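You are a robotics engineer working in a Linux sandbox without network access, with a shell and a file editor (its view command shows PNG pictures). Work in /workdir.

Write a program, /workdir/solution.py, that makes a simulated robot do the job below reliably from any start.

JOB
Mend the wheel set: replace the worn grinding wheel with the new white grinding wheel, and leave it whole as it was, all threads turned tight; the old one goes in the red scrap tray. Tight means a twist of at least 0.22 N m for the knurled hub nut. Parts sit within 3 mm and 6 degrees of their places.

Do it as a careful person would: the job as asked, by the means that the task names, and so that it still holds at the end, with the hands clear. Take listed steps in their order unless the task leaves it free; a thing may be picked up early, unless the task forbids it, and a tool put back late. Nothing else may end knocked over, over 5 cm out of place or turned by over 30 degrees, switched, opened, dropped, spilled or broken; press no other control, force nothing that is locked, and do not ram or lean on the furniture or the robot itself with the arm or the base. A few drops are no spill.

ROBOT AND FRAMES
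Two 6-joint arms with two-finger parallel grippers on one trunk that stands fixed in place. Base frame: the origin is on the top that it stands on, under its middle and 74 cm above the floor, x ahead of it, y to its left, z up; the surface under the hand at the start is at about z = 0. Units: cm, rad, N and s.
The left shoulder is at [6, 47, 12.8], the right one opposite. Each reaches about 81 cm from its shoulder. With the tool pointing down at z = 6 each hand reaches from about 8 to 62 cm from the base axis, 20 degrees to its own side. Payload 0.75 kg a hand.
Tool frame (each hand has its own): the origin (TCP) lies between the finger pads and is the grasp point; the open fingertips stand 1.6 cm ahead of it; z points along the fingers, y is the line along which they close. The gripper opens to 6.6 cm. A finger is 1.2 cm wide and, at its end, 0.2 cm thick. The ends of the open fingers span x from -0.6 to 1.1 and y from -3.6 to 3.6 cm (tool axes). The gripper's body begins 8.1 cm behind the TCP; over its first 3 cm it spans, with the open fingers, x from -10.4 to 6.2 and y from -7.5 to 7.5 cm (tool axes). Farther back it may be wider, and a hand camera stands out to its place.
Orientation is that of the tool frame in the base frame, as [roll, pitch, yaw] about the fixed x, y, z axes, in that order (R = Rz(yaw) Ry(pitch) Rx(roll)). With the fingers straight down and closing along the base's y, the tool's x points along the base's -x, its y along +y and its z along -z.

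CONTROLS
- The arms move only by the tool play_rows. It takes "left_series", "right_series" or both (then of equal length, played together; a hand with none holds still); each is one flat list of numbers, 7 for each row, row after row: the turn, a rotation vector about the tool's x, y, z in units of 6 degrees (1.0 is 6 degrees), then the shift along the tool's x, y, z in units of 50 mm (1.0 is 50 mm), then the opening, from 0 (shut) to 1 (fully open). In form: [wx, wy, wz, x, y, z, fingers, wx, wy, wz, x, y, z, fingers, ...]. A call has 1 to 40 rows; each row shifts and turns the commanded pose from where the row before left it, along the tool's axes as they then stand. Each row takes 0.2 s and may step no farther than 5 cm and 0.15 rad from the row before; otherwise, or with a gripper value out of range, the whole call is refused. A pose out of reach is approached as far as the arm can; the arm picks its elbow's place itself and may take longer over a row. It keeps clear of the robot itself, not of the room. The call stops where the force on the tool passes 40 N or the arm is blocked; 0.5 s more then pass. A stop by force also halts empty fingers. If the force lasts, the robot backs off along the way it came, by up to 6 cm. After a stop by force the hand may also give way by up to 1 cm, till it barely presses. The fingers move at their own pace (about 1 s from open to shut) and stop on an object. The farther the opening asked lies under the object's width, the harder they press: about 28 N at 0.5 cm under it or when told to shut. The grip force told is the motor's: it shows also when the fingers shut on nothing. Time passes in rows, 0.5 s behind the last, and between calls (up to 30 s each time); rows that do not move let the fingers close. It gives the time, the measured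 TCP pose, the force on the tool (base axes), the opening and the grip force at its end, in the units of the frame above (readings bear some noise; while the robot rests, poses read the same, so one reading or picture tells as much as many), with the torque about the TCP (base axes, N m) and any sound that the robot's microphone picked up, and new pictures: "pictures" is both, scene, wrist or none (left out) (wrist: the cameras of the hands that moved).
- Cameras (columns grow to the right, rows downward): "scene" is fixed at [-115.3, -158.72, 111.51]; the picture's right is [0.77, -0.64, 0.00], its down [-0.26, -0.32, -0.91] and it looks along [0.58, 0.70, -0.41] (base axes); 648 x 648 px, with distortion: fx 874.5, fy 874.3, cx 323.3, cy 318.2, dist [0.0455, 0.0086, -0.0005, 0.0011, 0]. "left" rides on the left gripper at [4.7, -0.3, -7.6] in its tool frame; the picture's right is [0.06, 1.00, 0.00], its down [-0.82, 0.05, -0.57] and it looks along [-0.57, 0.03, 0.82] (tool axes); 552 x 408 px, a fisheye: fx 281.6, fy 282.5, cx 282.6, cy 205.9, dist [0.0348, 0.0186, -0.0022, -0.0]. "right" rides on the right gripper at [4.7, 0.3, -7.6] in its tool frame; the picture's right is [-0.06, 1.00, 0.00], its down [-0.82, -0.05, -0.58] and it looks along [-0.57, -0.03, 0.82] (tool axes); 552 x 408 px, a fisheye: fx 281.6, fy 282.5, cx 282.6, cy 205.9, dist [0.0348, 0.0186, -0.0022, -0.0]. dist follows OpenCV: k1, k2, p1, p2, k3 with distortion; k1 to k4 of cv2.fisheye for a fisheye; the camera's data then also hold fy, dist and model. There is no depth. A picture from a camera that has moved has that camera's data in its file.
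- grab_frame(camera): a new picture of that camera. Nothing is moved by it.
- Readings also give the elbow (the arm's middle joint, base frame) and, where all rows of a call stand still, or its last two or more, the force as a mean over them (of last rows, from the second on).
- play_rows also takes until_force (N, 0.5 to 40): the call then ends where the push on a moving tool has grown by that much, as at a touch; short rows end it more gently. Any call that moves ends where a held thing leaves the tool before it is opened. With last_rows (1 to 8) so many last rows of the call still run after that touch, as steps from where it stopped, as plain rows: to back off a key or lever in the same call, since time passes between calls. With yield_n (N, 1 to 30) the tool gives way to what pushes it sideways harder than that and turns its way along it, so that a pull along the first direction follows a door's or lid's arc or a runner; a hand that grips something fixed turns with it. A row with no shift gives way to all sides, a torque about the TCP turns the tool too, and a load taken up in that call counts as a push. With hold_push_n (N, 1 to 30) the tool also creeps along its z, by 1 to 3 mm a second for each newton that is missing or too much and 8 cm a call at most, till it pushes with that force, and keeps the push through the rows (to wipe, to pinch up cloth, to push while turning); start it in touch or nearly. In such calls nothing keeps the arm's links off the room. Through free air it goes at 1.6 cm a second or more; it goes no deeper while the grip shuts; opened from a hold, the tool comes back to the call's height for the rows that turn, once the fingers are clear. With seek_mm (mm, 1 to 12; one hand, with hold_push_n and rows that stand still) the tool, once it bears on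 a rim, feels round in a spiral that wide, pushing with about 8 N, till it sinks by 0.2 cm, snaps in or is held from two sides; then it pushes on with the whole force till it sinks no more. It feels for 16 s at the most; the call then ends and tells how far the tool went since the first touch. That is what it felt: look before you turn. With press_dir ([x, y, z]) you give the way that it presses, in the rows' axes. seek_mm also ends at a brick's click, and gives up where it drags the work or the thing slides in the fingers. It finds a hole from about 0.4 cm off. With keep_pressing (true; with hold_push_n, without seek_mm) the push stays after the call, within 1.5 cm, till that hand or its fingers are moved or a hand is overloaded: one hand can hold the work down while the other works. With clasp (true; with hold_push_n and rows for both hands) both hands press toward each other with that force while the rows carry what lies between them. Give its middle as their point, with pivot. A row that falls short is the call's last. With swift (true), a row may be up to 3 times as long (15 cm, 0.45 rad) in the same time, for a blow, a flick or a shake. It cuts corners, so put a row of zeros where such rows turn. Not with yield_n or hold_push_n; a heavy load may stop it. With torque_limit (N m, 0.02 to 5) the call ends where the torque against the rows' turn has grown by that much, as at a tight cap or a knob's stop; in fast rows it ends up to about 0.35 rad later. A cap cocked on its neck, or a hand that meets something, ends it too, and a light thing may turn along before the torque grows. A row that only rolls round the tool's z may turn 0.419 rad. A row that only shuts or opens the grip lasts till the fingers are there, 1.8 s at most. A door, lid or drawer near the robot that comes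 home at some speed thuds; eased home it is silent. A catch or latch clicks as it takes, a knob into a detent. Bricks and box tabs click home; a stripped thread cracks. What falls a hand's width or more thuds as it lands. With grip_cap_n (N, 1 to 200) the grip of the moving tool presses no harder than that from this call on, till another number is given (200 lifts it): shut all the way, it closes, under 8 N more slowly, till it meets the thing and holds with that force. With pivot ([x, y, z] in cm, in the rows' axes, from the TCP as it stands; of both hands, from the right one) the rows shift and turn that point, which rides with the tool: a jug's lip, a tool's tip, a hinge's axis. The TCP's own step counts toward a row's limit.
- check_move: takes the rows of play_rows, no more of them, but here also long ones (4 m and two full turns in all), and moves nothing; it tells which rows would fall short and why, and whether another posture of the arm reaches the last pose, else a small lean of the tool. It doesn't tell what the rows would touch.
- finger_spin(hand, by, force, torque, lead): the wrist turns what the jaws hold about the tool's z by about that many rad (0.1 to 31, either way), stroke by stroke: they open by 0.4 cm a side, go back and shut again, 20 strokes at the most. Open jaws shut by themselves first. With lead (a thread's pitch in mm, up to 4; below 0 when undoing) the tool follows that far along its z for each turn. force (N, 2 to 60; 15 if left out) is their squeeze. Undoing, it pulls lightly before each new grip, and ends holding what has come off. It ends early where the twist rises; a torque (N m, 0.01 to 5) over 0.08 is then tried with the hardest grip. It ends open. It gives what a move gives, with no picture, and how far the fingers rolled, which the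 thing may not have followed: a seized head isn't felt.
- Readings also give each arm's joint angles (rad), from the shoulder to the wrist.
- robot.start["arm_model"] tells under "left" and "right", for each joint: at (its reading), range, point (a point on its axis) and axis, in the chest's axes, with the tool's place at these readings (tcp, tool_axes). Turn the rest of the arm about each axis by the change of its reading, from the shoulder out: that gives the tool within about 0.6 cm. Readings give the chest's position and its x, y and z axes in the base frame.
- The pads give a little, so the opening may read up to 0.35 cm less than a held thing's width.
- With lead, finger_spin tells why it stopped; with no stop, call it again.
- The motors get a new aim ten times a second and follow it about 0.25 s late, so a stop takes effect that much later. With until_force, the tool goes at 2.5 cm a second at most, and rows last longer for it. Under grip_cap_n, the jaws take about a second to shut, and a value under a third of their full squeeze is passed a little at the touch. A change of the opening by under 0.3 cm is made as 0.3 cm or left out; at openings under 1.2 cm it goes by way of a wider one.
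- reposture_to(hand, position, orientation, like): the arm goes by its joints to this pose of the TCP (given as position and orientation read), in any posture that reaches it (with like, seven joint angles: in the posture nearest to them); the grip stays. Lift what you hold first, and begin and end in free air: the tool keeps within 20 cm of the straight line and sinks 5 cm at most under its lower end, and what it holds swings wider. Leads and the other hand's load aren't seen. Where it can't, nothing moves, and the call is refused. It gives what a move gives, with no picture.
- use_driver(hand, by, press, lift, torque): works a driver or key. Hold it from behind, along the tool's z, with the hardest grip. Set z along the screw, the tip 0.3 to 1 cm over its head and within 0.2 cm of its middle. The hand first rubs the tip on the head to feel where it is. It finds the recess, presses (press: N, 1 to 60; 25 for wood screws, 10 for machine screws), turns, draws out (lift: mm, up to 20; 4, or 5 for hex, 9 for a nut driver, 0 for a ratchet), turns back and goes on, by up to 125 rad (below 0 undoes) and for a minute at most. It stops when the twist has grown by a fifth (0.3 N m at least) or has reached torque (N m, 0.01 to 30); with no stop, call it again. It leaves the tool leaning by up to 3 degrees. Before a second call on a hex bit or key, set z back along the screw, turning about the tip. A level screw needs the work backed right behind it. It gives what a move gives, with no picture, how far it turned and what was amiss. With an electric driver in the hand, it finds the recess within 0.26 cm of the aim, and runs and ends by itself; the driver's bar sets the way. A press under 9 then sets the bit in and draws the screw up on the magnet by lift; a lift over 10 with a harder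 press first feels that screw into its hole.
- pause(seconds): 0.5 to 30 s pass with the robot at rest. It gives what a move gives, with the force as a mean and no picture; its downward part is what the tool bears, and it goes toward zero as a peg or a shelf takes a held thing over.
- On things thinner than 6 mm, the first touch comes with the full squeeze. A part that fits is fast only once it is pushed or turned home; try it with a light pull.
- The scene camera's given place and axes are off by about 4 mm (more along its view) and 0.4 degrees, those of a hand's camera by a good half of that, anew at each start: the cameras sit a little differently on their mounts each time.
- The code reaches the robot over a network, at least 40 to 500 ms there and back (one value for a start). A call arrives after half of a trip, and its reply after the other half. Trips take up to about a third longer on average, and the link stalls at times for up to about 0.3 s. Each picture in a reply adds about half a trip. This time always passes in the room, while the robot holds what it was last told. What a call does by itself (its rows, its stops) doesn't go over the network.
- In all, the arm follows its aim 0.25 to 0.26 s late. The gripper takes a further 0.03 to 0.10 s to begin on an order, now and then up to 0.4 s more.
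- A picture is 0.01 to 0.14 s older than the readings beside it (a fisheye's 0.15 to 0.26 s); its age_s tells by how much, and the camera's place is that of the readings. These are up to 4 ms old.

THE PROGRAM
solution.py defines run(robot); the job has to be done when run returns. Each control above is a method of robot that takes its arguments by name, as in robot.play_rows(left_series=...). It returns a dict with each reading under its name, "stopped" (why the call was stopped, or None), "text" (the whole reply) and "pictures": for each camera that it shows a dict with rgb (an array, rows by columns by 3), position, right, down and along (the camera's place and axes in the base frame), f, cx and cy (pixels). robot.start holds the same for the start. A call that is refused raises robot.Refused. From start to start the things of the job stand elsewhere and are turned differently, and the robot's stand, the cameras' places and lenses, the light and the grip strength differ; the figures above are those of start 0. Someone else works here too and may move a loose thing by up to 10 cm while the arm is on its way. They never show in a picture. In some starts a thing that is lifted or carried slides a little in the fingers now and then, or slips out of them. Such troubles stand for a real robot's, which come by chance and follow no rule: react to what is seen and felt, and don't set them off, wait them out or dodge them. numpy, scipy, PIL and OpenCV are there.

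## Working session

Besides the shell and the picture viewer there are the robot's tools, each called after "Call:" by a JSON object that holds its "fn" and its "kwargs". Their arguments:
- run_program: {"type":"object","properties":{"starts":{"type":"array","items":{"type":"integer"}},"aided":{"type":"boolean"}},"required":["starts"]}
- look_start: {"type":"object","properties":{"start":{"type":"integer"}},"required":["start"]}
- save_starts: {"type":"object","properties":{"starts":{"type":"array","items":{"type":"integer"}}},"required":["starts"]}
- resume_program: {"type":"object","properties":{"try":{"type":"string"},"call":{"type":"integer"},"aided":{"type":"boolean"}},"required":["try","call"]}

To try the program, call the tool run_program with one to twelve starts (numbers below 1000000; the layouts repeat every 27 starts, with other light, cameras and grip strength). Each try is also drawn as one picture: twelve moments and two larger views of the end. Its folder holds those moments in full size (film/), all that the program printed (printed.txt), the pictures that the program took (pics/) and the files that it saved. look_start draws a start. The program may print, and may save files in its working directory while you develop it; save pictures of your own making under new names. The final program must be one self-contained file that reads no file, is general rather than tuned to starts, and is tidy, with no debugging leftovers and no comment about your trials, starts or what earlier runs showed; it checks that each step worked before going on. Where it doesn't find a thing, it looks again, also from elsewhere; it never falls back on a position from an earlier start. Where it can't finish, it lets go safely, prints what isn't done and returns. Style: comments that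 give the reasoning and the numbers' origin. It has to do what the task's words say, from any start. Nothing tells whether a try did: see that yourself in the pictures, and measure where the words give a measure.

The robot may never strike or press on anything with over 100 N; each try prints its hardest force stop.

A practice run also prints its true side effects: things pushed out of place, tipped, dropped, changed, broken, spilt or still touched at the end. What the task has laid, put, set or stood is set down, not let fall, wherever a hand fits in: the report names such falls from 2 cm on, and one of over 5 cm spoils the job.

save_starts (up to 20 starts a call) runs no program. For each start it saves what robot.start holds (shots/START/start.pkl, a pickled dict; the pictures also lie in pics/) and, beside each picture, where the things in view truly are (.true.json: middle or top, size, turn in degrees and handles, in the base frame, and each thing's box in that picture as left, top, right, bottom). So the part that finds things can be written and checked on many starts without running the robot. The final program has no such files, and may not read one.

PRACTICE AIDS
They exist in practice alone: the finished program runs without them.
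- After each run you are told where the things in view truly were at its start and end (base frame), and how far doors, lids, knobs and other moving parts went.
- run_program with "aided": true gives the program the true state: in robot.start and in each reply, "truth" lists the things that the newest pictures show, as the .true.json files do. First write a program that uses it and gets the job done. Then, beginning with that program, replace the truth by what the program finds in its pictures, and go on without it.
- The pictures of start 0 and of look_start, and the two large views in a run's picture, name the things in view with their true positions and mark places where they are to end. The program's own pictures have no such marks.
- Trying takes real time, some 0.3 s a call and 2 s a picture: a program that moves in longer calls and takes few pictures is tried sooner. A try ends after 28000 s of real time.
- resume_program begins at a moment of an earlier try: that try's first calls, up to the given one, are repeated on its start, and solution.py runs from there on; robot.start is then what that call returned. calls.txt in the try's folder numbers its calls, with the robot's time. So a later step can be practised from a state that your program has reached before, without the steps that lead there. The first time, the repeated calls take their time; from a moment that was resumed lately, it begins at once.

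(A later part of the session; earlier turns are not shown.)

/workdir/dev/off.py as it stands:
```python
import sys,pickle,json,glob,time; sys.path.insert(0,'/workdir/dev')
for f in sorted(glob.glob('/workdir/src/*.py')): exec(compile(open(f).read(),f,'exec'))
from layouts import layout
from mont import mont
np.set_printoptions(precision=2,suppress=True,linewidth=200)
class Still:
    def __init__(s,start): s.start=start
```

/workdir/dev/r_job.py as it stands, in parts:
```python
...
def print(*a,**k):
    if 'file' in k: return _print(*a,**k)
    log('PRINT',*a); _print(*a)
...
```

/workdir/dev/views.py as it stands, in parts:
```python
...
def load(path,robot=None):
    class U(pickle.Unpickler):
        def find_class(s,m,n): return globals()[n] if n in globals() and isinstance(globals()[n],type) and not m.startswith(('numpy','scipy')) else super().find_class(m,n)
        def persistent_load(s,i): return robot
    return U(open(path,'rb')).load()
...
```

```bash
cd /workdir; cat src/50_room.py; cat src/40_arm.py
```

```text
# ---------------------------------------------------------------- keeping clear

# The arms keep within a box round the work: a rack stands along the bench's back, 48 cm from the
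# wheel set (before or behind the robot), and a wall beside the bench.
HALF_DEPTH, HALF_WIDTH = 41.0, 60.0
GOOD = 2.5  # a clearance in cm beyond which more is no better
WHEEL_WEIGHT = 5.0  # N
SHOULDER_TORQUE = 12.5  # N m as Chain.torques has it; a little over this the motor gives out


def load_spheres(part, p, R):
    """A part as spheres in the tool frame, where it has the pose p, R."""
    radius = 1.0 if part.is_wheel else 1.25
    centres = circle(part.radius - 0.8 * radius, part.height / 2, 18 if part.is_wheel else 8)
    if part.is_wheel:
        centres = np.vstack([centres, circle(3.8, part.height / 2, 8)])
    return np.column_stack([p + centres @ R.T, np.full(len(centres), radius)])


class Room:
    """The arms and all that they have to keep clear of."""

    def __init__(self, arms):
        self.arms = arms
        self.things = [Thing("mast foot", (0, 0, 0)), Thing("mast", (0, 0, 7), about(1, -0.3))]
        self.middle = np.array([15.0, 0.0, 0.0])  # of the work: between the hands, till the wheel set is found
        self.unknown_up_to = 0.0  # hands keep above this height while the things aren't all found
        self.random = np.random.default_rng(0)

    def named(self, name):
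        return [thing for thing in self.things if thing.name == name]

    def other(self, arm):
        return self.arms[arm is self.arms[0]]

    def group(self, base):
        """A thing and all that is on it."""
        return [base] + [thing for thing in self.things if thing.on is base]

    def under(self, thing):
        """All that a thing stands on, down to the bench."""
        return [thing.on] + self.under(thing.on) if thing.on else []

    def distance(self, P, skip=()):
        return np.min([thing.distance(P) for thing in self.things if thing not in skip], 0)

    def clearance(self, arm, q, gap, touching=(), carried=None, load=np.zeros((0, 4)), floor=0.0):
        """For each posture: the least distance from the arm and its load to anything else, up to GOOD.
        What is left of the joints' range and of the shoulder's strength counts as a distance too.

        touching: the things that the fingers and the load are meant to come close to.
        carried, load: a part in the fingers, and its spheres in the tool frame."""
        q = np.atleast_2d(q)
        least = np.minimum(12 * (arm.chain.margin(q) - 0.03), GOOD)
        if carried is not None and carried.is_wheel:
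            strain = np.abs(sum(arm.chain.torques(np.nan_to_num(q), WHEEL_WEIGHT))[..., 1])
            least = np.minimum(least, 0.8 * (SHOULDER_TORQUE - strain))
        reached = least > 0
        hand = np.vstack([load, hand_spheres(gap)])
        count, tips = len(hand), len(hand) - BODY_SPHERES
        if not reached.any():
            return least
        P, radii = arm_spheres(arm.chain, q[reached], hand)
        found = [self.distance(P, [carried, *touching]) - radii,
                 HALF_DEPTH - np.abs(P[..., 0] - self.middle[0]) - radii, HALF_WIDTH - np.abs(P[..., 1]) - radii]
        found += [thing.distance(P[:, tips:]) - radii[tips:] for thing in touching if thing is not carried]
        # The height over the bench is known far better than any other distance.
        found.append(8 * (P[..., 2] - radii - max(floor, self.unknown_up_to))[:, len(load):count])
        # The robot shortens rows where the hand nears its own body, hence the 1.5 cm.
        own = slice(count, count + 8)  # the upper arm and the elbow's half of the forearm
        found.append(sphere_gaps(P[:, :count], radii[:count], P[:, own], radii[own]) - 1.5)
        found += [base_distance(P[:, :count], a.chain.shoulder) - radii[:count] - 1.5 for a in self.arms]
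        found.append(sphere_gaps(P, radii, *self.other(arm).spheres()) - 1.5)
        # It does the same at its mast, within the bounds that check_move tells; these go by the readings.
        P, radii = arm_spheres(arm.as_read, q[reached], hand_spheres(gap))
        found.append(box_distance(np.stack([np.hypot(P[..., 0], P[..., 1]) - 6.0, P[..., 2] - 6.5], -1)) - radii)
        found.append(rod_distance(P, 7 * UP, (-15, 0, 56), 3.3) - radii)
        found.append(rod_distance(P, (-13, 0, 61), (-13, 0, 70), 9.0) - radii)  # the head on the mast
        least[reached] = np.minimum(least[reached], np.concatenate(found, 1).min(1))
        return least

    def route(self, arm, goal, direct=True):
        """Postures to swing through to `goal` with an empty hand, or None."""
        def clearances(q):
            return self.clearance(arm, q, FULL_GAP, floor=3.0)

        def free(a, b):
            q, wanted = np.linspace(a, b, int(np.abs(b - a).max() / 0.04) + 2), 1.8
            # Near a tight start or goal, the way need not be much wider than it is there.
            for end, there in zip(ends, tight):
                wanted = np.minimum(wanted, there - 0.2 + 3 * np.abs(q - end).max(1))
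            return bool((clearances(q) > wanted).all())

        ends = np.array([arm.goal, goal])
        tight = clearances(ends)
        if direct and free(arm.goal, goal):
            return [goal]
        for spread in (0.15, 0.3, 0.6):
            vias = arm.goal + self.random.random((120, 1)) * (goal - arm.goal)
            vias += self.random.normal(0, spread, vias.shape)
            vias = vias[clearances(vias) > 2.0]
            vias = vias[np.argsort(np.abs(vias - arm.goal).max(1) + np.abs(vias - goal).max(1))][:25]
            firsts, lasts = [], []
            for via in vias:
                firsts += [via] * free(arm.goal, via)
                lasts += [via] * free(via, goal)
                if firsts and lasts and firsts[-1] is lasts[-1]:
                    return [via, goal]
            for first, last in itertools.product(firsts[:5], lasts[:5]):
                if free(first, last):
                    return [first, last, goal]
        return None

    def viewpoints(self, arm, target, distances, looked_at=(), below=None):
        """Clear postures from which the hand's camera has `target` in free view, just over the fingertips.

        below: a thing under the target whose top has to show as well."""
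        rises, all_round = np.radians([45, 60, 75] + [38] * (below is not None)), np.radians(np.arange(0, 360, 30))
        away, rise, bearing, roll = (a.ravel() for a in np.meshgrid(distances, rises, all_round, all_round))
        facing = about(2, bearing) @ about(1, -np.pi / 2 - rise) @ about(2, roll)
        eyes = target - away[:, None] * facing[..., 2]
        R = facing @ about(1, 0.3)  # the line of sight lies 0.3 rad from the tool's z, toward its -x
        q = np.vstack([arm.chain.solve(eyes - R @ arm.camera_p, R, bend) for bend in (1, -1)])
        eyes = np.vstack([eyes, eyes])
        usable = self.clearance(arm, q, FULL_GAP, floor=6.0) >= 2.0
        q, eyes = q[usable], eyes[usable]
        sight = eyes[:, None] + np.linspace(0.1, 0.75, 10)[:, None] * (target - eyes)[:, None]
        hidden = np.minimum(self.distance(sight, looked_at), sphere_gaps(sight, 0, *self.other(arm).spheres()))
        usable = hidden.min(1) > 3.0
        if below is not None:
            sight = eyes[:, None] + np.linspace(0.3, 0.9, 25)[:, None] * (below.p + below.height * UP - eyes)[:, None]
            usable &= self.distance(sight, [below]).min(1) > 0.6
        return q[usable]


# ---------------------------------------------------------------- one arm

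# The joints as their readings show them in free moves: how far (rad) a command has to lead before
# the joint overcomes its friction, how that grows with the joint's load (rad per N m), and how far
# the joint gives under the arm's own weight (rad per N m).
FRICTION = np.array([3.2, 8.6, 4.9, 4.3, 4.5, 3.7]) / 1000
FRICTION_BY_LOAD = np.array([0, 1.25, 0.85, 0, 0, 0]) / 1000
SOFTNESS = np.array([0, 2.7, 1.6, 9.4, 4.4, 0]) / 1000
SOFTNESS_TO_LOAD = np.array([0, 4.6, 4.3, 22, 8, 87]) / 1000  # the motors make up for part of the own weight only
FULL_GAP = 6.6


def row(pose, to, opening):
    """The row of play_rows that leads from one pose to another."""
    return np.r_[to_rotvec(pose[1].T @ to[1]) / np.radians(6), (to[0] - pose[0]) @ pose[1] / 5,
                 np.clip(opening / FULL_GAP, 0, 1)]


class Arm:
    """Moves one arm in true coordinates.

    Rows are steps of the commanded pose, so that pose is tracked in `aim`. The commands lead the
    wanted joint angles (`goal`) by the friction (`rubbing`, -1 to 1 for each joint), by the sag
    under the arm's own weight and a `weight` between the fingers, and by a `trim` for the rest."""

    def __init__(self, robot, side):
        self.robot, self.side = robot, side
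        self.as_read, self.chain = Chain(side, robot.start), Chain(side, robot.start)
        self.read(robot.start)
        p, R = self.aim = self.as_read.pose(self.q)
        picture = robot.start["pictures"][side]
        self.camera_p, self.camera_R = R.T @ (picture["position"] - p), R.T @ camera_axes(picture)
        self.opening, self.goal = self.gap, self.q.copy()
        self.rubbing, self.trim = np.zeros(6), np.zeros(6)
        self.weight = 0.0
        self.held = self.in_hand = None  # the part in the fingers, and its pose in the tool frame
        # Up in front of its own shoulder an arm is out of the other one's way.
        self.home = self.chain.solve(self.chain.shoulder + [22, 0, 19], axes(-UP, heading(np.pi)), 1)
        self.claim = None  # postures that the other arm has to leave room for
        self.gain = np.ones(3, np.float32)

    def read(self, reply):
        """Take over a reply's readings; the pose has finer digits than the joint angles."""
        self.reply, side = reply, self.side
        q = np.delete(reply[side + "_joint angles"], 2)
        p, R = self.as_read.pose(q)
        shift, turn = self.as_read.jacobian(q)
        seen = Rotation.from_euler("xyz", reply[side + "_orientation"]).as_matrix()
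        A = np.vstack([shift.T / 0.01, turn.T / 0.0005, np.eye(6) / 0.001])
        b = np.r_[(reply[side + "_position"] - p) / 0.01, to_rotvec(seen @ R.T) / 0.0005, np.zeros(6)]
        self.q = q + np.linalg.lstsq(A, b, rcond=None)[0]
        self.gap = reply[side + "_grip_width"]
        self.twist = abs(reply[side + "_moment"][2])

    @property
    def pose(self):
        return self.chain.pose(self.q)

    @property
    def bend(self):
        return 1 if self.goal[4] > 0 else -1

    @property
    def spin(self):
        """The tool's angle about its own z."""
        return self.chain.sign * self.goal[5]

    @property
    def lag(self):
        """How far the hand is from its goal."""
        return self.pose[0] - self.chain.pose(self.goal)[0]

    def spheres(self):
        """Where the arm is, or is going to be."""
        P, radii = arm_spheres(self.chain, self.q if self.claim is None else self.claim, hand_spheres(self.gap))
        return P.reshape(1, -1, 3), np.tile(radii, len(P))

    def lost_aim(self):
        """After a stop the robot sets the commanded pose to the measured one."""
        self.aim, self.goal = self.as_read.pose(self.q), self.q.copy()
        self.rubbing, self.trim = np.zeros(6), np.zeros(6)

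    def command(self, q):
        """The joint angles to ask for so that the arm, coming from its last goal, stops at q."""
        self.rubbing = np.clip(self.rubbing + (q - self.goal) / 0.003, -1, 1)
        self.goal = np.array(q)
        own, load = self.chain.torques(q, self.weight)
        friction = FRICTION + FRICTION_BY_LOAD * np.abs(own + load)
        return q + friction * self.rubbing - SOFTNESS * own - SOFTNESS_TO_LOAD * load + self.trim

    def play(self, path, openings=None):
        """Run through joint angles, a row for each. Returns why the robot stopped, or None."""
        rows = []
        for i, q in enumerate(path):
            if openings is not None:
                self.opening = openings[i]
            ps, Rs = between([self.aim, self.as_read.pose(self.command(q))], 4.5, 0.14)
            for pose in zip(ps[1:], Rs[1:]):
                rows.append(row(self.aim, pose, self.opening))
                self.aim = pose
        for first in range(0, len(rows), 40):
            stopped = self.send(rows[first:first + 40])
            if stopped:
                return stopped
        return None

    def allows(self, path, opening):
        """Whether the robot's own guard would let the hand through these joint angles."""
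        path = path[np.linspace(0, len(path) - 1, min(len(path), 40)).round().astype(int)]
        poses = [self.aim, *zip(*self.as_read.pose(path - SOFTNESS * self.chain.torques(path, 0.0)[0]))]
        rows = [row(pose, to, opening) for pose, to in zip(poses, poses[1:])]
        return "fall short" not in self.robot.check_move(**{self.side + "_series": np.ravel(rows).tolist()})["text"]

    def send(self, rows, **options):
        self.read(self.robot.play_rows(**{self.side + "_series": np.ravel(rows).tolist()}, **options))
        stopped = self.reply["stopped"] or ("out of reach" if "out of reach" in self.reply["text"] else None)
        if stopped:
            self.lost_aim()
        return stopped

    def roll(self, to, **options):
        """Turn the last joint alone, to a given spin."""
        turn = to - self.spin
        count = int(abs(turn) / 0.4) + 1
        self.aim = self.aim[0], self.aim[1] @ about(2, turn)
        self.goal = np.r_[self.goal[:5], self.chain.sign * to]
        return self.send([[0, 0, turn / count / np.radians(6), 0, 0, 0, self.opening / FULL_GAP]] * count, **options)

    def line(self, poses, step=1.5, turn=0.08):
        """Joint angles along straight lines from the present goal through true poses."""
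        ps, Rs = between([self.chain.pose(self.goal)] + list(poses), step, turn)
        path = self.chain.solve(ps[1:], Rs[1:], self.bend)
        if (self.chain.margin(path) < 0).any():
            raise Mishap(f"the {self.side} arm cannot reach a pose")
        return path

    def glide(self, *poses, step=1.5, turn=0.08):
        return self.play(self.line(poses, step, turn))

    def gets_there(self, back, give):
        """Whether the hand is at its goal, with less than `give` cm of lag in the direction `back`.

        The force reading is mostly friction, so a block is told by the lag. Friction too can hold
        the hand back by 5 mm, but unlike an obstacle it gives way when that much more is asked."""
        if self.lag @ back > give and np.linalg.norm(self.lag) < 1.0:
            trim, self.trim = self.trim, self.trim + 0.8 * (self.goal - self.q)
            if self.play([self.goal] * 2):
                return False
            self.trim = trim
        return self.lag @ back < give and np.linalg.norm(self.lag) < 1.0

    def ease(self, *poses, step=0.4, give=0.45):
        """Move slowly where something may be in the way. Returns whether the hand got there."""
        back = unit(self.chain.pose(self.goal)[0] - poses[-1][0])
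        return not self.glide(*poses, step=step, turn=0.025) and self.gets_there(back, give)

    def settle(self, *poses, within=0.17):
        """In free air: go through some poses, if any, and correct what is then still lacking."""
        stopped = poses and self.glide(*poses)
        goal = self.goal.copy()
        for _ in range(3):
            miss = goal - self.q
            if stopped or np.linalg.norm(self.lag) > 2.0:
                raise Mishap(f"the {self.side} hand met something")
            if np.linalg.norm(self.lag) < within and np.abs(miss).max() < 0.1 * within:
                break
            # A joint that stopped short is asked for more. One that overshot only has its lead for
            # the friction turned round, since more than that would make it overshoot again.
            self.trim += np.where(miss * self.rubbing < 0, 0.0, 0.8 * miss)
            self.goal = self.q.copy()
            stopped = self.play([goal, goal])

    def wriggle(self, high, low, R, width):
        """Go down in a star of strokes across the way, so that a bore which rests on a step of
        the spindle passes the very middle and drops. Returns whether the hand got down."""
        stopped = self.glide((high, R), step=0.4)
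        star = [(high + (low - high) * k / 10 + width * heading(2.8 * k), R) for k in range(10)]
        return not (stopped or self.glide(*star, (low, R), step=1.2 * width)) and self.gets_there(UP, 0.42)

    def swing(self, goal):
        """Go to joint angles by the joints, which also passes through a straight wrist.

        A long swing is made in pieces, so that the robot has no cause to choose a way of its own."""
        for count in range(1, 6):
            tcp = self.chain.pose(np.linspace(self.goal, goal, 8 * count + 1))[0]
            pieces = [tcp[8 * i:8 * i + 9] for i in range(count)]
            if all(rod_distance(P, P[0], P[-1] + 1e-6, 0).max() < 14 and P[:, 2].min() > P[[0, -1], 2].min() - 3.5
                   for P in pieces):
                break
        self.trim = np.zeros(6)
        for q in np.linspace(self.goal, goal, count + 1)[1:]:
            before = self.goal, self.rubbing
            command = self.command(q)
            p, R = self.as_read.pose(command)
            try:
                self.read(self.robot.reposture_to(
                    hand=self.side, position=p.tolist(), like=np.insert(command, 2, 0).tolist(),
                    orientation=Rotation.from_matrix(R).as_euler("xyz").tolist()))
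            except self.robot.Refused:
                self.goal, self.rubbing = before
                raise
            self.aim = p, R
            if self.reply["stopped"]:
                self.lost_aim()
                raise Mishap(f"the {self.side} arm was stopped: {self.reply['stopped']}")

    def fingers(self, opening, rows=1):
        self.rubbing = np.zeros(6)
        return self.play([self.goal] * rows, np.linspace(self.gap, opening, rows + 1)[1:])

    def rest(self):
        """Take the lead for the friction off: a joint that stands with it creeps on by that much."""
        self.rubbing = np.zeros(6)
        return self.play([self.goal] * 2)

    def look(self, room):
        """A picture from this hand, taken when the arm has rested for longer than the picture's age."""
        self.rest()
        return View(self.robot.grab_frame(camera=self.side)["pictures"][self.side], self, room)
```

```bash
cd /workdir; grep -n "^#4[2-4][0-9]" runs/046_start157/log.txt | cut -c1-260 | head -70; sed -n '425,450p' runs/046_start157/calls.txt | cut -c1-330
```

```text
315:#420 829s       TRUTH brass thrust collar [-5.7 24.5  2. ] -> [-5.7 24.5  4.3] 0
316:#420 831s   ease left True z 5.34 lag [0.08 0.02 0.  ] gap 4.43 true [-17.7  22.    4.3] tilt 0
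317:#420 831s DROP collar hand before call [-17.85  21.91   5.34]
318:#421 831s       TRUTH brass thrust collar [-5.7 24.5  4.3] -> [-6.8 23.4  0.8] 0
319:#421 834s   ease left False z 7.56 lag [0. 0. 0.] gap 0.0 true [-18.8  20.9   0.8] tilt 0
320:#424 838s PRINT Trying again, since the collar is not in the fingers.
321:#425 838s LOCATE collar [-5.53 24.41  5.66] err [0.93 0.96 5.61] tilt 0.1/0 true [-6.8, 23.4, 0.8]
322:#433 852s   search collar 2 [-6.16 22.6   0.    0.  ] 0.46
323:#433 852s   search collar 2 [-5.76 21.43  2.25  2.  ] 0.52
324:#433 852s   search collar 2 None 0.0
325:#433 852s   search collar 2 None 0.0
326:#433 852s   search collar 2 None 0.0
327:#433 852s   search collar 2 [ 5.69 24.95  1.7   0.  ] 0.19
328:#433 852s   search collar 2 None 0.0
329:#433 852s   search collar 2 None 0.0
330:#433 852s   search collar 2 None 0.0
331:#433 852s   search collar 2 [-5.29 15.41  2.    0.  ] 0.11
332:#433 852s   search collar 2 [ 5.28 25.99  0.4   0.  ] 0.19
333:#433 852s   search collar 2 [-1.54 18.74  3.    0.  ] 0.19
334:#433 852s   search collar 2 None 0.0
335:#433 852s   search collar 2 None 0.0
336:#433 852s   search collar 2 None 0.0
337:#433 852s   search collar 2 None 0.0
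338:#434 857s REFUSED reposture_to it found no way there; nothing moved
339:#434 857s REFUSED reposture_to it found no way there; nothing moved
340:#434 857s REFUSED reposture_to it found no way there; nothing moved
341:#435 868s REFUSED reposture_to it found no way there; nothing moved
342:#440 882s   search collar 3 [-6.59 23.59  0.    0.  ] 0.63
343:#440 882s   search fit collar 0.29
344:#440 882s   fits 0.29 3 None collar [-6.59 23.46  0.  ] err [-0.13  0.01 -0.05] tilt 0.0/0 true [-6.8, 23.4, 0.8]
345:#440 882s   search collar 3 [-7.18 22.78  2.25  1.23] 0.55
346:#440 882s   search collar 3 None 0.0
347:#440 882s   search collar 3 None 0.0
348:#440 882s   search collar 3 None 0.0
349:#440 882s   search collar 3 [ 5.13 20.34  1.7   0.  ] 0.19
350:#440 882s   search collar 3 None 0.0
351:#440 882s   search collar 3 None 0.0
352:#440 882s   search collar 3 None 0.0
353:#440 882s   search collar 3 [-5.4  15.63  2.    0.  ] 0.11
354:#440 882s   search collar 3 [ 5.26 26.14  0.4   0.  ] 0.19
355:#440 882s   search collar 3 [-1.61 18.89  3.    0.  ] 0.16
356:#440 882s   search collar 3 None 0.0
357:#440 882s   search collar 3 None 0.0
358:#440 882s   search collar 3 None 0.0
359:#440 882s   search collar 3 None 0.0
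360:#440 882s LOCATED collar [-6.59 23.46  0.  ] err [-0.13  0.01 -0.05] tilt 0.0/0 true [-6.8, 23.4, 0.8] None
361:#440 882s PICK collar left bearing 210 roll 0 clear 2.0 [ 2.08 -0.17  2.26 -0.02  1.04  2.59]
362:#440 882s PRINT Trying again, since no clear route for the left arm.
363:#441 882s LOCATE collar [-6.59 23.46  0.  ] err [-0.13  0.01 -0.05] tilt 0.0/0 true [-6.8, 23.4, 0.8]
364:#445 904s REFUSED reposture_to it found no way there; nothing moved
365:#445 904s REFUSED reposture_to it found no way there; nothing moved
366:#445 904s REFUSED reposture_to it found no way there; nothing moved
367:#445 904s REFUSED reposture_to it found no way there; nothing moved
368:#445 904s STOPPED no clear route for the left arm Traceback (most recent call last):
394:#445 904s WITHDRAW [('collar', 'hub'), ('nut', 'hub')]
395:#445 904s REFUSED reposture_to it found no way there; nothing moved
396:#448 919s END [('collar', 'hub'), ('nut', 'hub')] cpu 98.074460205 wall 777.2825980186462
425 838.6 s grab_frame
426 840.9 s reposture_to
427 842.2 s play_rows
428 842.6 s grab_frame
429 845.1 s reposture_to
430 848.3 s reposture_to
431 850.8 s reposture_to
432 852.1 s play_rows
433 852.5 s grab_frame
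434 856.6 s reposture_to
435 868.3 s reposture_to
436 876.5 s reposture_to
437 878.7 s reposture_to
438 880.7 s reposture_to
439 882.0 s play_rows
440 882.4 s grab_frame
441 893.7 s grab_frame
442 895.9 s reposture_to
443 897.1 s play_rows
444 897.5 s grab_frame
445 904.3 s reposture_to
446 914.3 s reposture_to
447 917.4 s reposture_to
448 918.9 s reposture_to
```

```bash
cd /workdir; cat dev/r_job.py; cat dev/r_drop.py; cat dev/dbg.py
```

```text
def wrapm(cls,name,before=None,after=None):
    f=getattr(cls,name)
    def g(s,*a,**k):
        if before: before(s,*a,**k)
        r=f(s,*a,**k)
        if after: after(s,r,*a,**k)
        return r
    setattr(cls,name,g)
SHIFT=[np.zeros(3)]; LAST={}; NP=[0]
def fresh():
    if SPY[0].aided: SPY[0].grab_frame(camera='scene')
def vs(thing):
    ts=true_of(SPY[0],thing.name)
    if not ts: return '%s %s (no truth)'%(thing.name,thing.p)
    c=thing.p+thing.R[:,2]*(thing.height/2 if thing.name!='rest' else 2.3)-SHIFT[0]; t=min(ts,key=lambda t:np.linalg.norm(np.array(t['centre'])[:2]-c[:2]))
    return '%s %s err %s tilt %.1f/%s true %s'%(thing.name,thing.p,c-t['centre'],np.degrees(np.arccos(min(1,thing.R[2,2]))),t.get('tilt'),t['centre'])
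def shot(tag,views,things):
    for v in views:
        e=Edges(v,things); e.match(2); e.miss=((e.target-e.uv)*e.normal).sum(1); e.weight=e.score*(np.abs(e.miss)<1.2)
        NP[0]+=1; cv2.imwrite('v%02d_%s.jpg'%(NP[0],tag.replace(' ','')),draw(v,e))
        pickle.dump((v.picture,v.q,v.arm.side,v.arm.gap,[(t.name,t.p,t.R) for t in things],SPY[0].truth),open('v%02d.pkl'%NP[0],'wb'))
REC=[]
def held(arm):
    ts=true_of(SPY[0],arm.held.name) if arm.held else []
    return 'true %s tilt %s'%(ts[0]['centre']-(JOB[0].hub.p-SHIFT[0]),ts[0]['tilt']) if ts else ''
JOB=[None]
def hooks():
    wrapm(Bench,'search',after=lambda s,r,views,thing,*a:log('  search',thing.name,len(views),r[0],round(r[1],2)))
    wrapm(Arm,'ease',after=lambda s,r,*a,**k:log('  ease',s.side,r,'z %.2f'%s.pose[0][2],'lag',s.lag,'gap',s.gap,held(s)))
    wrapm(Arm,'read',after=lambda s,r,reply:REC.append(dict(side=s.side,n=SPY[0].n,t=SPY[0].t,q=s.q.copy(),goal=getattr(s,'goal',s.q).copy(),rub=getattr(s,'rubbing',np.zeros(6)).copy(),weight=getattr(s,'weight',0),aim=getattr(s,'aim',None),call=SPY[0].call,stopped=reply.get('stopped'),held=getattr(getattr(s,'held',None),'name',None),F=reply[s.side+'_wrist_force'],M=reply[s.side+'_moment'],stack=[f.name for f in traceback.extract_stack()[-9:-2] if f.name!='g'])))
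    wrapm(Arm,'roll',after=lambda s,r,to,**k:log('  roll %.2f -> %.2f'%(to,s.chain.sign*s.q[5]),'twist',s.twist,'lag',s.lag,'gap',s.gap))
    wrapm(Handler,'refind',after=lambda s,r,t,views,**k:(log('  refind',r,vs(t)),shot('refind '+t.name,views,s.room.things)))
    wrapm(Handler,'measure_grip',after=lambda s,r,w,views:(log('  grip',w.arm.in_hand[0],np.degrees(w.arm.in_hand[1][:,2]),vs(w.part),'slack',views[0].slack[:3]),shot('grip '+w.part.name,views,s.room.things)))
    wrapm(Handler,'pick_up',before=lambda s,w:log('PICK',w.part.name,w.arm.side,'bearing %.0f roll %.0f clear %.1f'%(np.degrees(w.bearing),np.degrees(w.hold),w.clearance),w.q[-1]))
    wrapm(Handler,'lower',before=lambda s,w,v:log('LOWER',w.part.name,w.place,'bearing %.0f clear %.1f'%(np.degrees(w.bearing),w.clearance),w.q[-1]))
    wrapm(Arm,'gets_there',before=lambda s,b,g:s.lag@b>g and log('  nudge',s.lag))
    wrapm(Handler,'screw_on',after=lambda s,r,w:log('SCREWED',r))
    wrapm(Arm,'wriggle',after=lambda s,r,h,l,R,w:log('  wriggle',w,r,'z %.2f'%s.pose[0][2],'lag',s.lag,'gap',s.gap,held(s)))
    wrapm(Job,'locate',before=lambda s,p:(fresh(),log('LOCATE',vs(p))),after=lambda s,r,p:log('LOCATED',vs(p),p.on and p.on.name))
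    wrapm(Job,'bring',before=lambda s,p,w:EXTRA or save((s,SHIFT[0]),'s%02d'%(14-len(s.to_do))))
    def prepared(job,r):
        t=true_of(SPY[0],'nut')
        if t: SHIFT[0]=(job.hub.p-t[0]['centre'])*[1,1,0]
        log('SHIFT',SHIFT[0],'cpu',time.process_time())
    wrapm(Job,'prepare',after=prepared)
    ff=Job.fits
    def fits(s,p,v,t,st):
        for m in ff(s,p,v,t,st):
            log('  fits %.2f'%m,len(v),p.on and p.on.name,vs(p)); yield m
    Job.fits=fits
    wrapm(Bench,'fit',after=lambda s,r,v,t,*a:log('  search fit %s %.2f'%(t.name,r)))
    wrapm(Handler,'lay_flat',before=lambda s,r:log('TIP',vs(r)),after=lambda s,x,r:(fresh(),log('TIPPED',vs(r))))
    wrapm(Job,'withdraw',before=lambda s:log('WITHDRAW',s.to_do))
_run=run; _print=print
def print(*a,**k):
    if 'file' in k: return _print(*a,**k)
    log('PRINT',*a); _print(*a)
def run(robot):
    global Job
    boot(); ALARM[0]=4500; hooks(); _J=Job
    spy=Spy(robot)
    if RESUME:
        (job,SHIFT[0]),spy.n=load(RESUME,spy); _J.prepare=lambda s:None
    else: job=Job(spy)
    JOB[0]=job
    if EXTRA: EXTRA(job,spy)
    try:
        for stage in (job.work, job.withdraw):
            try: stage()
            except (Trouble, robot.Refused) as trouble: log('STOPPED',trouble,traceback.format_exc())
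    except Exception: log('CRASH',traceback.format_exc())
    pickle.dump(REC,open('rec.pkl','wb'))
    log('END',job.to_do,'cpu',time.process_time(),'wall',time.time()-T0)
RESUME=None; EXTRA=None

def EXTRA(job,spy):
    rng=np.random.default_rng(int(spy.start['pictures']['scene']['rgb'].sum()))
    D=dict(k=None,open=0)
    b=Job.bring
    def bring(s,p,w):
        save((s,SHIFT[0]),'s%02d'%(14-len(s.to_do)))
        D['k']=int(rng.integers(2,36)) if not p.is_wheel and rng.random()<0.55 else None; D['open']=0
        return b(s,p,w)
    Job.bring=bring
    send=Arm.send
    def send2(s,rows,**o):
        rows=np.array(rows,float)
        if s.held and D['k'] is not None and not o:
            if D['k']<len(rows):
                k=D['k']; D['k']=None
                rows=rows[:k+3]; rows[k:,6]=1.0
                rows=np.vstack([rows]+[[0,0,0,0,0,0,1.]]*(k+3-len(rows))+[[0,0,0,0,0,0,0.]])[-40:]
                log('DROP',s.held.name,'hand before call',s.pose[0]-job.hub.p)
                send(s,rows); s.lost_aim(); return 'the held thing left the tool'
            D['k']-=len(rows)
        return send(s,rows,**o)
    Arm.send=send2


import pickle, os, time, threading, sys, types, traceback
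T0=time.time(); ALARM=[600]
def _watch():
    while time.time()-T0<ALARM[0]: threading.Event().wait(2)
    log('WATCHDOG'); os._exit(3)
threading.Thread(target=_watch,daemon=True).start()
np.set_printoptions(precision=2, suppress=True, linewidth=190)
NAMES={'pink grinding wheel':'pink wheel','white grinding wheel':'white wheel','worn grinding wheel':'worn wheel','steel flange':'flange','brass thrust collar':'collar','knurled hub nut':'nut','green wheel spacer':'spacer','wheel rest':'rest','red scrap tray':'tray','leaflet':'leaflet'}
SPY=[None]
def log(*a):
    with open('log.txt','a') as f: print(*(['#%d %.0fs'%(SPY[0].n,SPY[0].t)] if SPY[0] else []),*a,file=f)
class Spy:
    """counts calls, keeps the newest truth"""
    def __init__(s,robot,n=0): s.r=robot; s.start=robot.start; s.Refused=robot.Refused; s.n=n; s.truth=robot.start.get('truth',[]); s.t=0; SPY[0]=s; s.aided='truth' in robot.start; s.last={}; s.call=None
    def __getattr__(s,name):
        def f(**kw):
            try: d=getattr(s.r,name)(**kw)
            except s.Refused as e: log('REFUSED',name,str(e)[:300]); raise
            s.n+=1; s.call=(name,kw)
            if d.get('truth'):
                s.truth=d['truth']
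                for t in s.truth:
                    if 'centre' not in t: continue
                    old=s.last.setdefault(t['name'],[]); c=np.array(t['centre'])
                    if t['name']!='wheel rest': del old[:-1]
                    if not old or min(np.linalg.norm(c-o) for o in old)>0.25:
                        if old and (t['name'] not in NAMES or NAMES[t['name']] in('rest','tray','leaflet') or c[2]<5): log('      TRUTH',t['name'],old[-1],'->',c,t.get('tilt'))
                        old.append(c)
            s.t=d.get('time_s',s.t)
            extra=[l for l in d['text'].split('\n') if not l.startswith(('left_','right_','chest','time_s','taken','left joints','right joints','truth'))]
            if extra or d['stopped']: log('   %s'%(name),d['stopped'] or '',[e[:400] for e in extra if e not in str(d['stopped'])])
            return d
        return f
def true_of(spy,name):
    return [t for t in spy.truth if NAMES.get(t['name'])==name]
def versus(thing):
    """estimate minus truth"""
    ts=true_of(SPY[0],thing.name)
    if not ts: return '%s %s (no truth)'%(thing.name,thing.p)
    c=thing.p+thing.R[:,2]*(thing.height/2); t=min(ts,key=lambda t:np.linalg.norm(np.array(t['centre'])[:2]-c[:2]))
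    return '%s %s err %s tilt %.1f/%s'%(thing.name,thing.p,c-t['centre'],np.degrees(np.arccos(min(1,thing.R[2,2]))),t.get('tilt'))
def draw(view,edges=None,k=1):
    im=cv2.resize(view.picture['rgb'][:,:,::-1],None,fx=k,fy=k,interpolation=cv2.INTER_CUBIC)
    if edges is not None:
        for (u,v),w in zip(edges.target-edges.miss[:,None]*edges.normal,edges.weight): cv2.circle(im,(int((u+.5)*k),int((v+.5)*k)),int(k>1),(0,255,0) if w>0.08 else (0,0,255),-1)
    return im
def boot():
    m=types.ModuleType(__name__); m.__dict__.update(globals()); sys.modules[__name__]=m
class P(pickle.Pickler):
    def persistent_id(s,o): return 'robot' if isinstance(o,Spy) else None
def save(o,tag):
    f=open(tag+'.pkl','wb'); P(f).dump((o,SPY[0].n)); f.close(); log('saved',tag)
def load(path,robot=None):
    class U(pickle.Unpickler):
        def find_class(s,m,n): return globals()[n] if n in globals() and isinstance(globals()[n],type) and not m.startswith(('numpy','scipy')) else super().find_class(m,n)
        def persistent_load(s,i): return robot
    return U(open(path,'rb')).load()
```

```bash
cd /workdir; cat dev/views.py; python3 - <<'E'
import pickle,numpy as np
np.set_printoptions(precision=2,suppress=True,linewidth=200)
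R=pickle.load(open('runs/046_start157/rec.pkl','rb'))
for r in R:
    if r['n']>=420: print(r['n'],r['side'],r['q'],r['aim'][0] if r['aim'] else None,r['call'][0],r['stack'][-4:], r['call'][1].get('position') and np.round(r['call'][1]['position'],1))
E
sed -n 368,396p runs/046_start157/log.txt | cut -c1-200 | head -5; ls runs/046_start157 | head -30
```

```text
exec(open('/workdir/dev/off.py').read())
import os,types,traceback
NAMES={'pink grinding wheel':'pink wheel','white grinding wheel':'white wheel','worn grinding wheel':'worn wheel','steel flange':'flange','brass thrust collar':'collar','knurled hub nut':'nut','green wheel spacer':'spacer','wheel rest':'rest','red scrap tray':'tray','leaflet':'leaflet'}
def load(path,robot=None):
    class U(pickle.Unpickler):
        def find_class(s,m,n): return globals()[n] if n in globals() and isinstance(globals()[n],type) and not m.startswith(('numpy','scipy')) else super().find_class(m,n)
        def persistent_load(s,i): return robot
    return U(open(path,'rb')).load()
def views(run,kind=''):
    (job,shift),_=load(sorted(glob.glob(run+'/s??.pkl'))[0])
    for f in sorted(glob.glob(run+'/v*_%s*.jpg'%kind)):
        pic,q,side,gap,things,truth=pickle.load(open(f.split('_'+f.split('_')[-1])[0]+'.pkl','rb'))
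        arm=[a for a in job.arms if a.side==side][0]; arm.q=q; arm.gap=gap
        T=[Thing(n,p,R) for n,p,R in things]; tag=f.split('_')[-1][:-4]
        th=min([t for t in T if tag.endswith(t.name.replace(' ',''))],key=lambda t:np.linalg.norm(t.p-job.rest.p)); job.room.things=T; job.hub=[t for t in T if t.name=='hub'][0]
        for t in T:
            if t is not job.hub and np.linalg.norm((t.p-job.hub.p)[:2])<0.6 and t.p[2]<16: t.on=job.hub
            for r in T:
                if t.is_wheel and r.name=='rest' and np.linalg.norm((t.p-r.p)[:2])<1.5 and t.p[2]<4: t.on=r
                if t.is_wheel and r.name=='tray' and np.linalg.norm((t.p-r.p)[:2])<6 and t.p[2]<2: t.on=r
        ts=[t for t in truth if NAMES.get(t['name'])==th.name]
        true=min([np.array(t['centre'])+shift for t in ts],key=lambda c:np.linalg.norm(c-th.p))-th.R[:,2]*(th.height/2 if th.name!='rest' else 2.3) if ts else None
        yield f,job,View(pic,arm,job.room),th,true
420 left [ 2.06 -0.15  2.36 -0.01  0.92 -0.84] [-6.12 23.74  6.24] play_rows ['glide', 'play', 'send2', 'send'] None
421 left [ 2.06 -0.2   2.33 -0.01  1.   -0.83] [-6.03 23.83  9.32] play_rows ['glide', 'play', 'send2', 'send'] None
422 left [ 2.06 -0.21  2.32 -0.02  1.   -0.83] [-5.88 24.01  7.92] play_rows ['fingers', 'play', 'send2', 'send'] None
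423 left [ 2.06 -0.23  2.29 -0.02  1.03 -0.83] [-6.1  23.87  9.32] play_rows ['glide', 'play', 'send2', 'send'] None
424 left [ 2.06 -0.23  2.29 -0.02  1.03 -0.84] [-5.94 24.05  8.76] play_rows ['fingers', 'play', 'send2', 'send'] None
426 left [ 2.59 -0.42  1.97 -0.39  1.69 -0.55] [-5.94 24.05  8.76] reposture_to ['locate', 'look_at', 'travel', 'swing'] [-7.9 29.5 25.7]
427 left [ 2.6  -0.42  1.97 -0.4   1.7  -0.54] [-7.97 29.49 25.16] play_rows ['rest', 'play', 'send2', 'send'] None
429 left [ 1.84 -0.23  1.88 -0.41  1.87 -0.3 ] [-7.97 29.49 25.16] reposture_to ['locate', 'go_home', 'travel', 'swing'] [ 7.7 24.  24.5]
430 left [ 0.   -0.41  1.67 -0.    1.88  0.  ] [ 7.69 24.   24.53] reposture_to ['locate', 'go_home', 'travel', 'swing'] [27.7 47.  32.6]
431 right [1.25 0.28 1.4  0.92 1.24 0.89] [ 27.55 -46.97  32.16] reposture_to ['locate', 'look_at', 'travel', 'swing'] [ 7.3  4.7 25.3]
432 right [1.25 0.29 1.4  0.91 1.24 0.9 ] [ 7.31  4.22 25.79] play_rows ['rest', 'play', 'send2', 'send'] None
434 right [-0.   -0.41  1.67  0.    1.88 -0.01] [ 7.31  4.22 25.79] reposture_to ['locate', 'go_home', 'travel', 'swing'] [ 27.5 -47.1  32.2]
435 left [ 2.03 -0.15  1.41 -2.03  2.06 -0.44] [27.72 47.   32.64] reposture_to ['locate', 'look_at', 'travel', 'swing'] [12.  23.6 57.5]
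436 left [-2.14 -1.06  1.42  0.11  1.84 -1.06] [11.98 23.58 57.54] reposture_to ['locate', 'look_at', 'travel', 'swing'] [ 5.9 51.  48.9]
437 left [-2.42 -1.17  2.37 -0.78  1.61 -2.33] [ 5.87 51.01 48.89] reposture_to ['locate', 'look_at', 'travel', 'swing'] [-8.7 41.2 27.5]
438 left [-2.86 -0.37  1.9  -0.73  1.99 -1.51] [-8.69 41.24 27.47] reposture_to ['locate', 'look_at', 'travel', 'swing'] [-13.8  40.1  30.5]
439 left [-2.86 -0.37  1.9  -0.73  2.   -1.51] [-13.65  39.98  30.57] play_rows ['rest', 'play', 'send2', 'send'] None
442 left [-2.84 -0.76  2.46 -0.81  1.69 -1.27] [-13.65  39.98  30.57] reposture_to ['locate', 'look_at', 'travel', 'swing'] [-7.3 36.  21.7]
443 left [-2.84 -0.76  2.46 -0.81  1.68 -1.27] [-7.34 36.01 21.76] play_rows ['rest', 'play', 'send2', 'send'] None
445 left [ 1.13 -1.    2.11  1.07  1.97  2.84] [-7.34 36.01 21.76] reposture_to ['locate', 'go_home', 'travel', 'swing'] [-7.8 38.4 36.1]
446 left [ 1.68 -0.8   2.23  0.66  2.14  2.61] [-7.8  38.42 36.06] reposture_to ['withdraw', 'go_home', 'travel', 'swing'] [-4.6 44.6 27.5]
447 left [ 0.06 -0.8   1.72  0.24  1.77 -0.08] [-4.61 44.64 27.51] reposture_to ['withdraw', 'go_home', 'travel', 'swing'] [21.1 41.4 39. ]
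448 left [ 0.   -0.41  1.67 -0.    1.88  0.  ] [21.05 41.43 39.01] reposture_to ['withdraw', 'go_home', 'travel', 'swing'] [28.2 47.2 32.1]
#445 904s STOPPED no clear route for the left arm Traceback (most recent call last):
  File "solution.py", line 2181, in run
    try: stage()
         ~~~~~^^
  File "solution.py", line 2015, in work
calls.txt
film
film.png
log.txt
pics
printed.txt
rec.pkl
s02.pkl
s03.pkl
s04.pkl
s05.pkl
s06.pkl
s07.pkl
s08.pkl
s09.pkl
s10.pkl
s11.pkl
s12.pkl
solution.py
v01.pkl
v01_gripnut.jpg
v02.pkl
v02_gripnut.jpg
v03.pkl
v03_refindnut.jpg
v04.pkl
v04_gripcollar.jpg
v05.pkl
v05_gripcollar.jpg
v06.pkl
```

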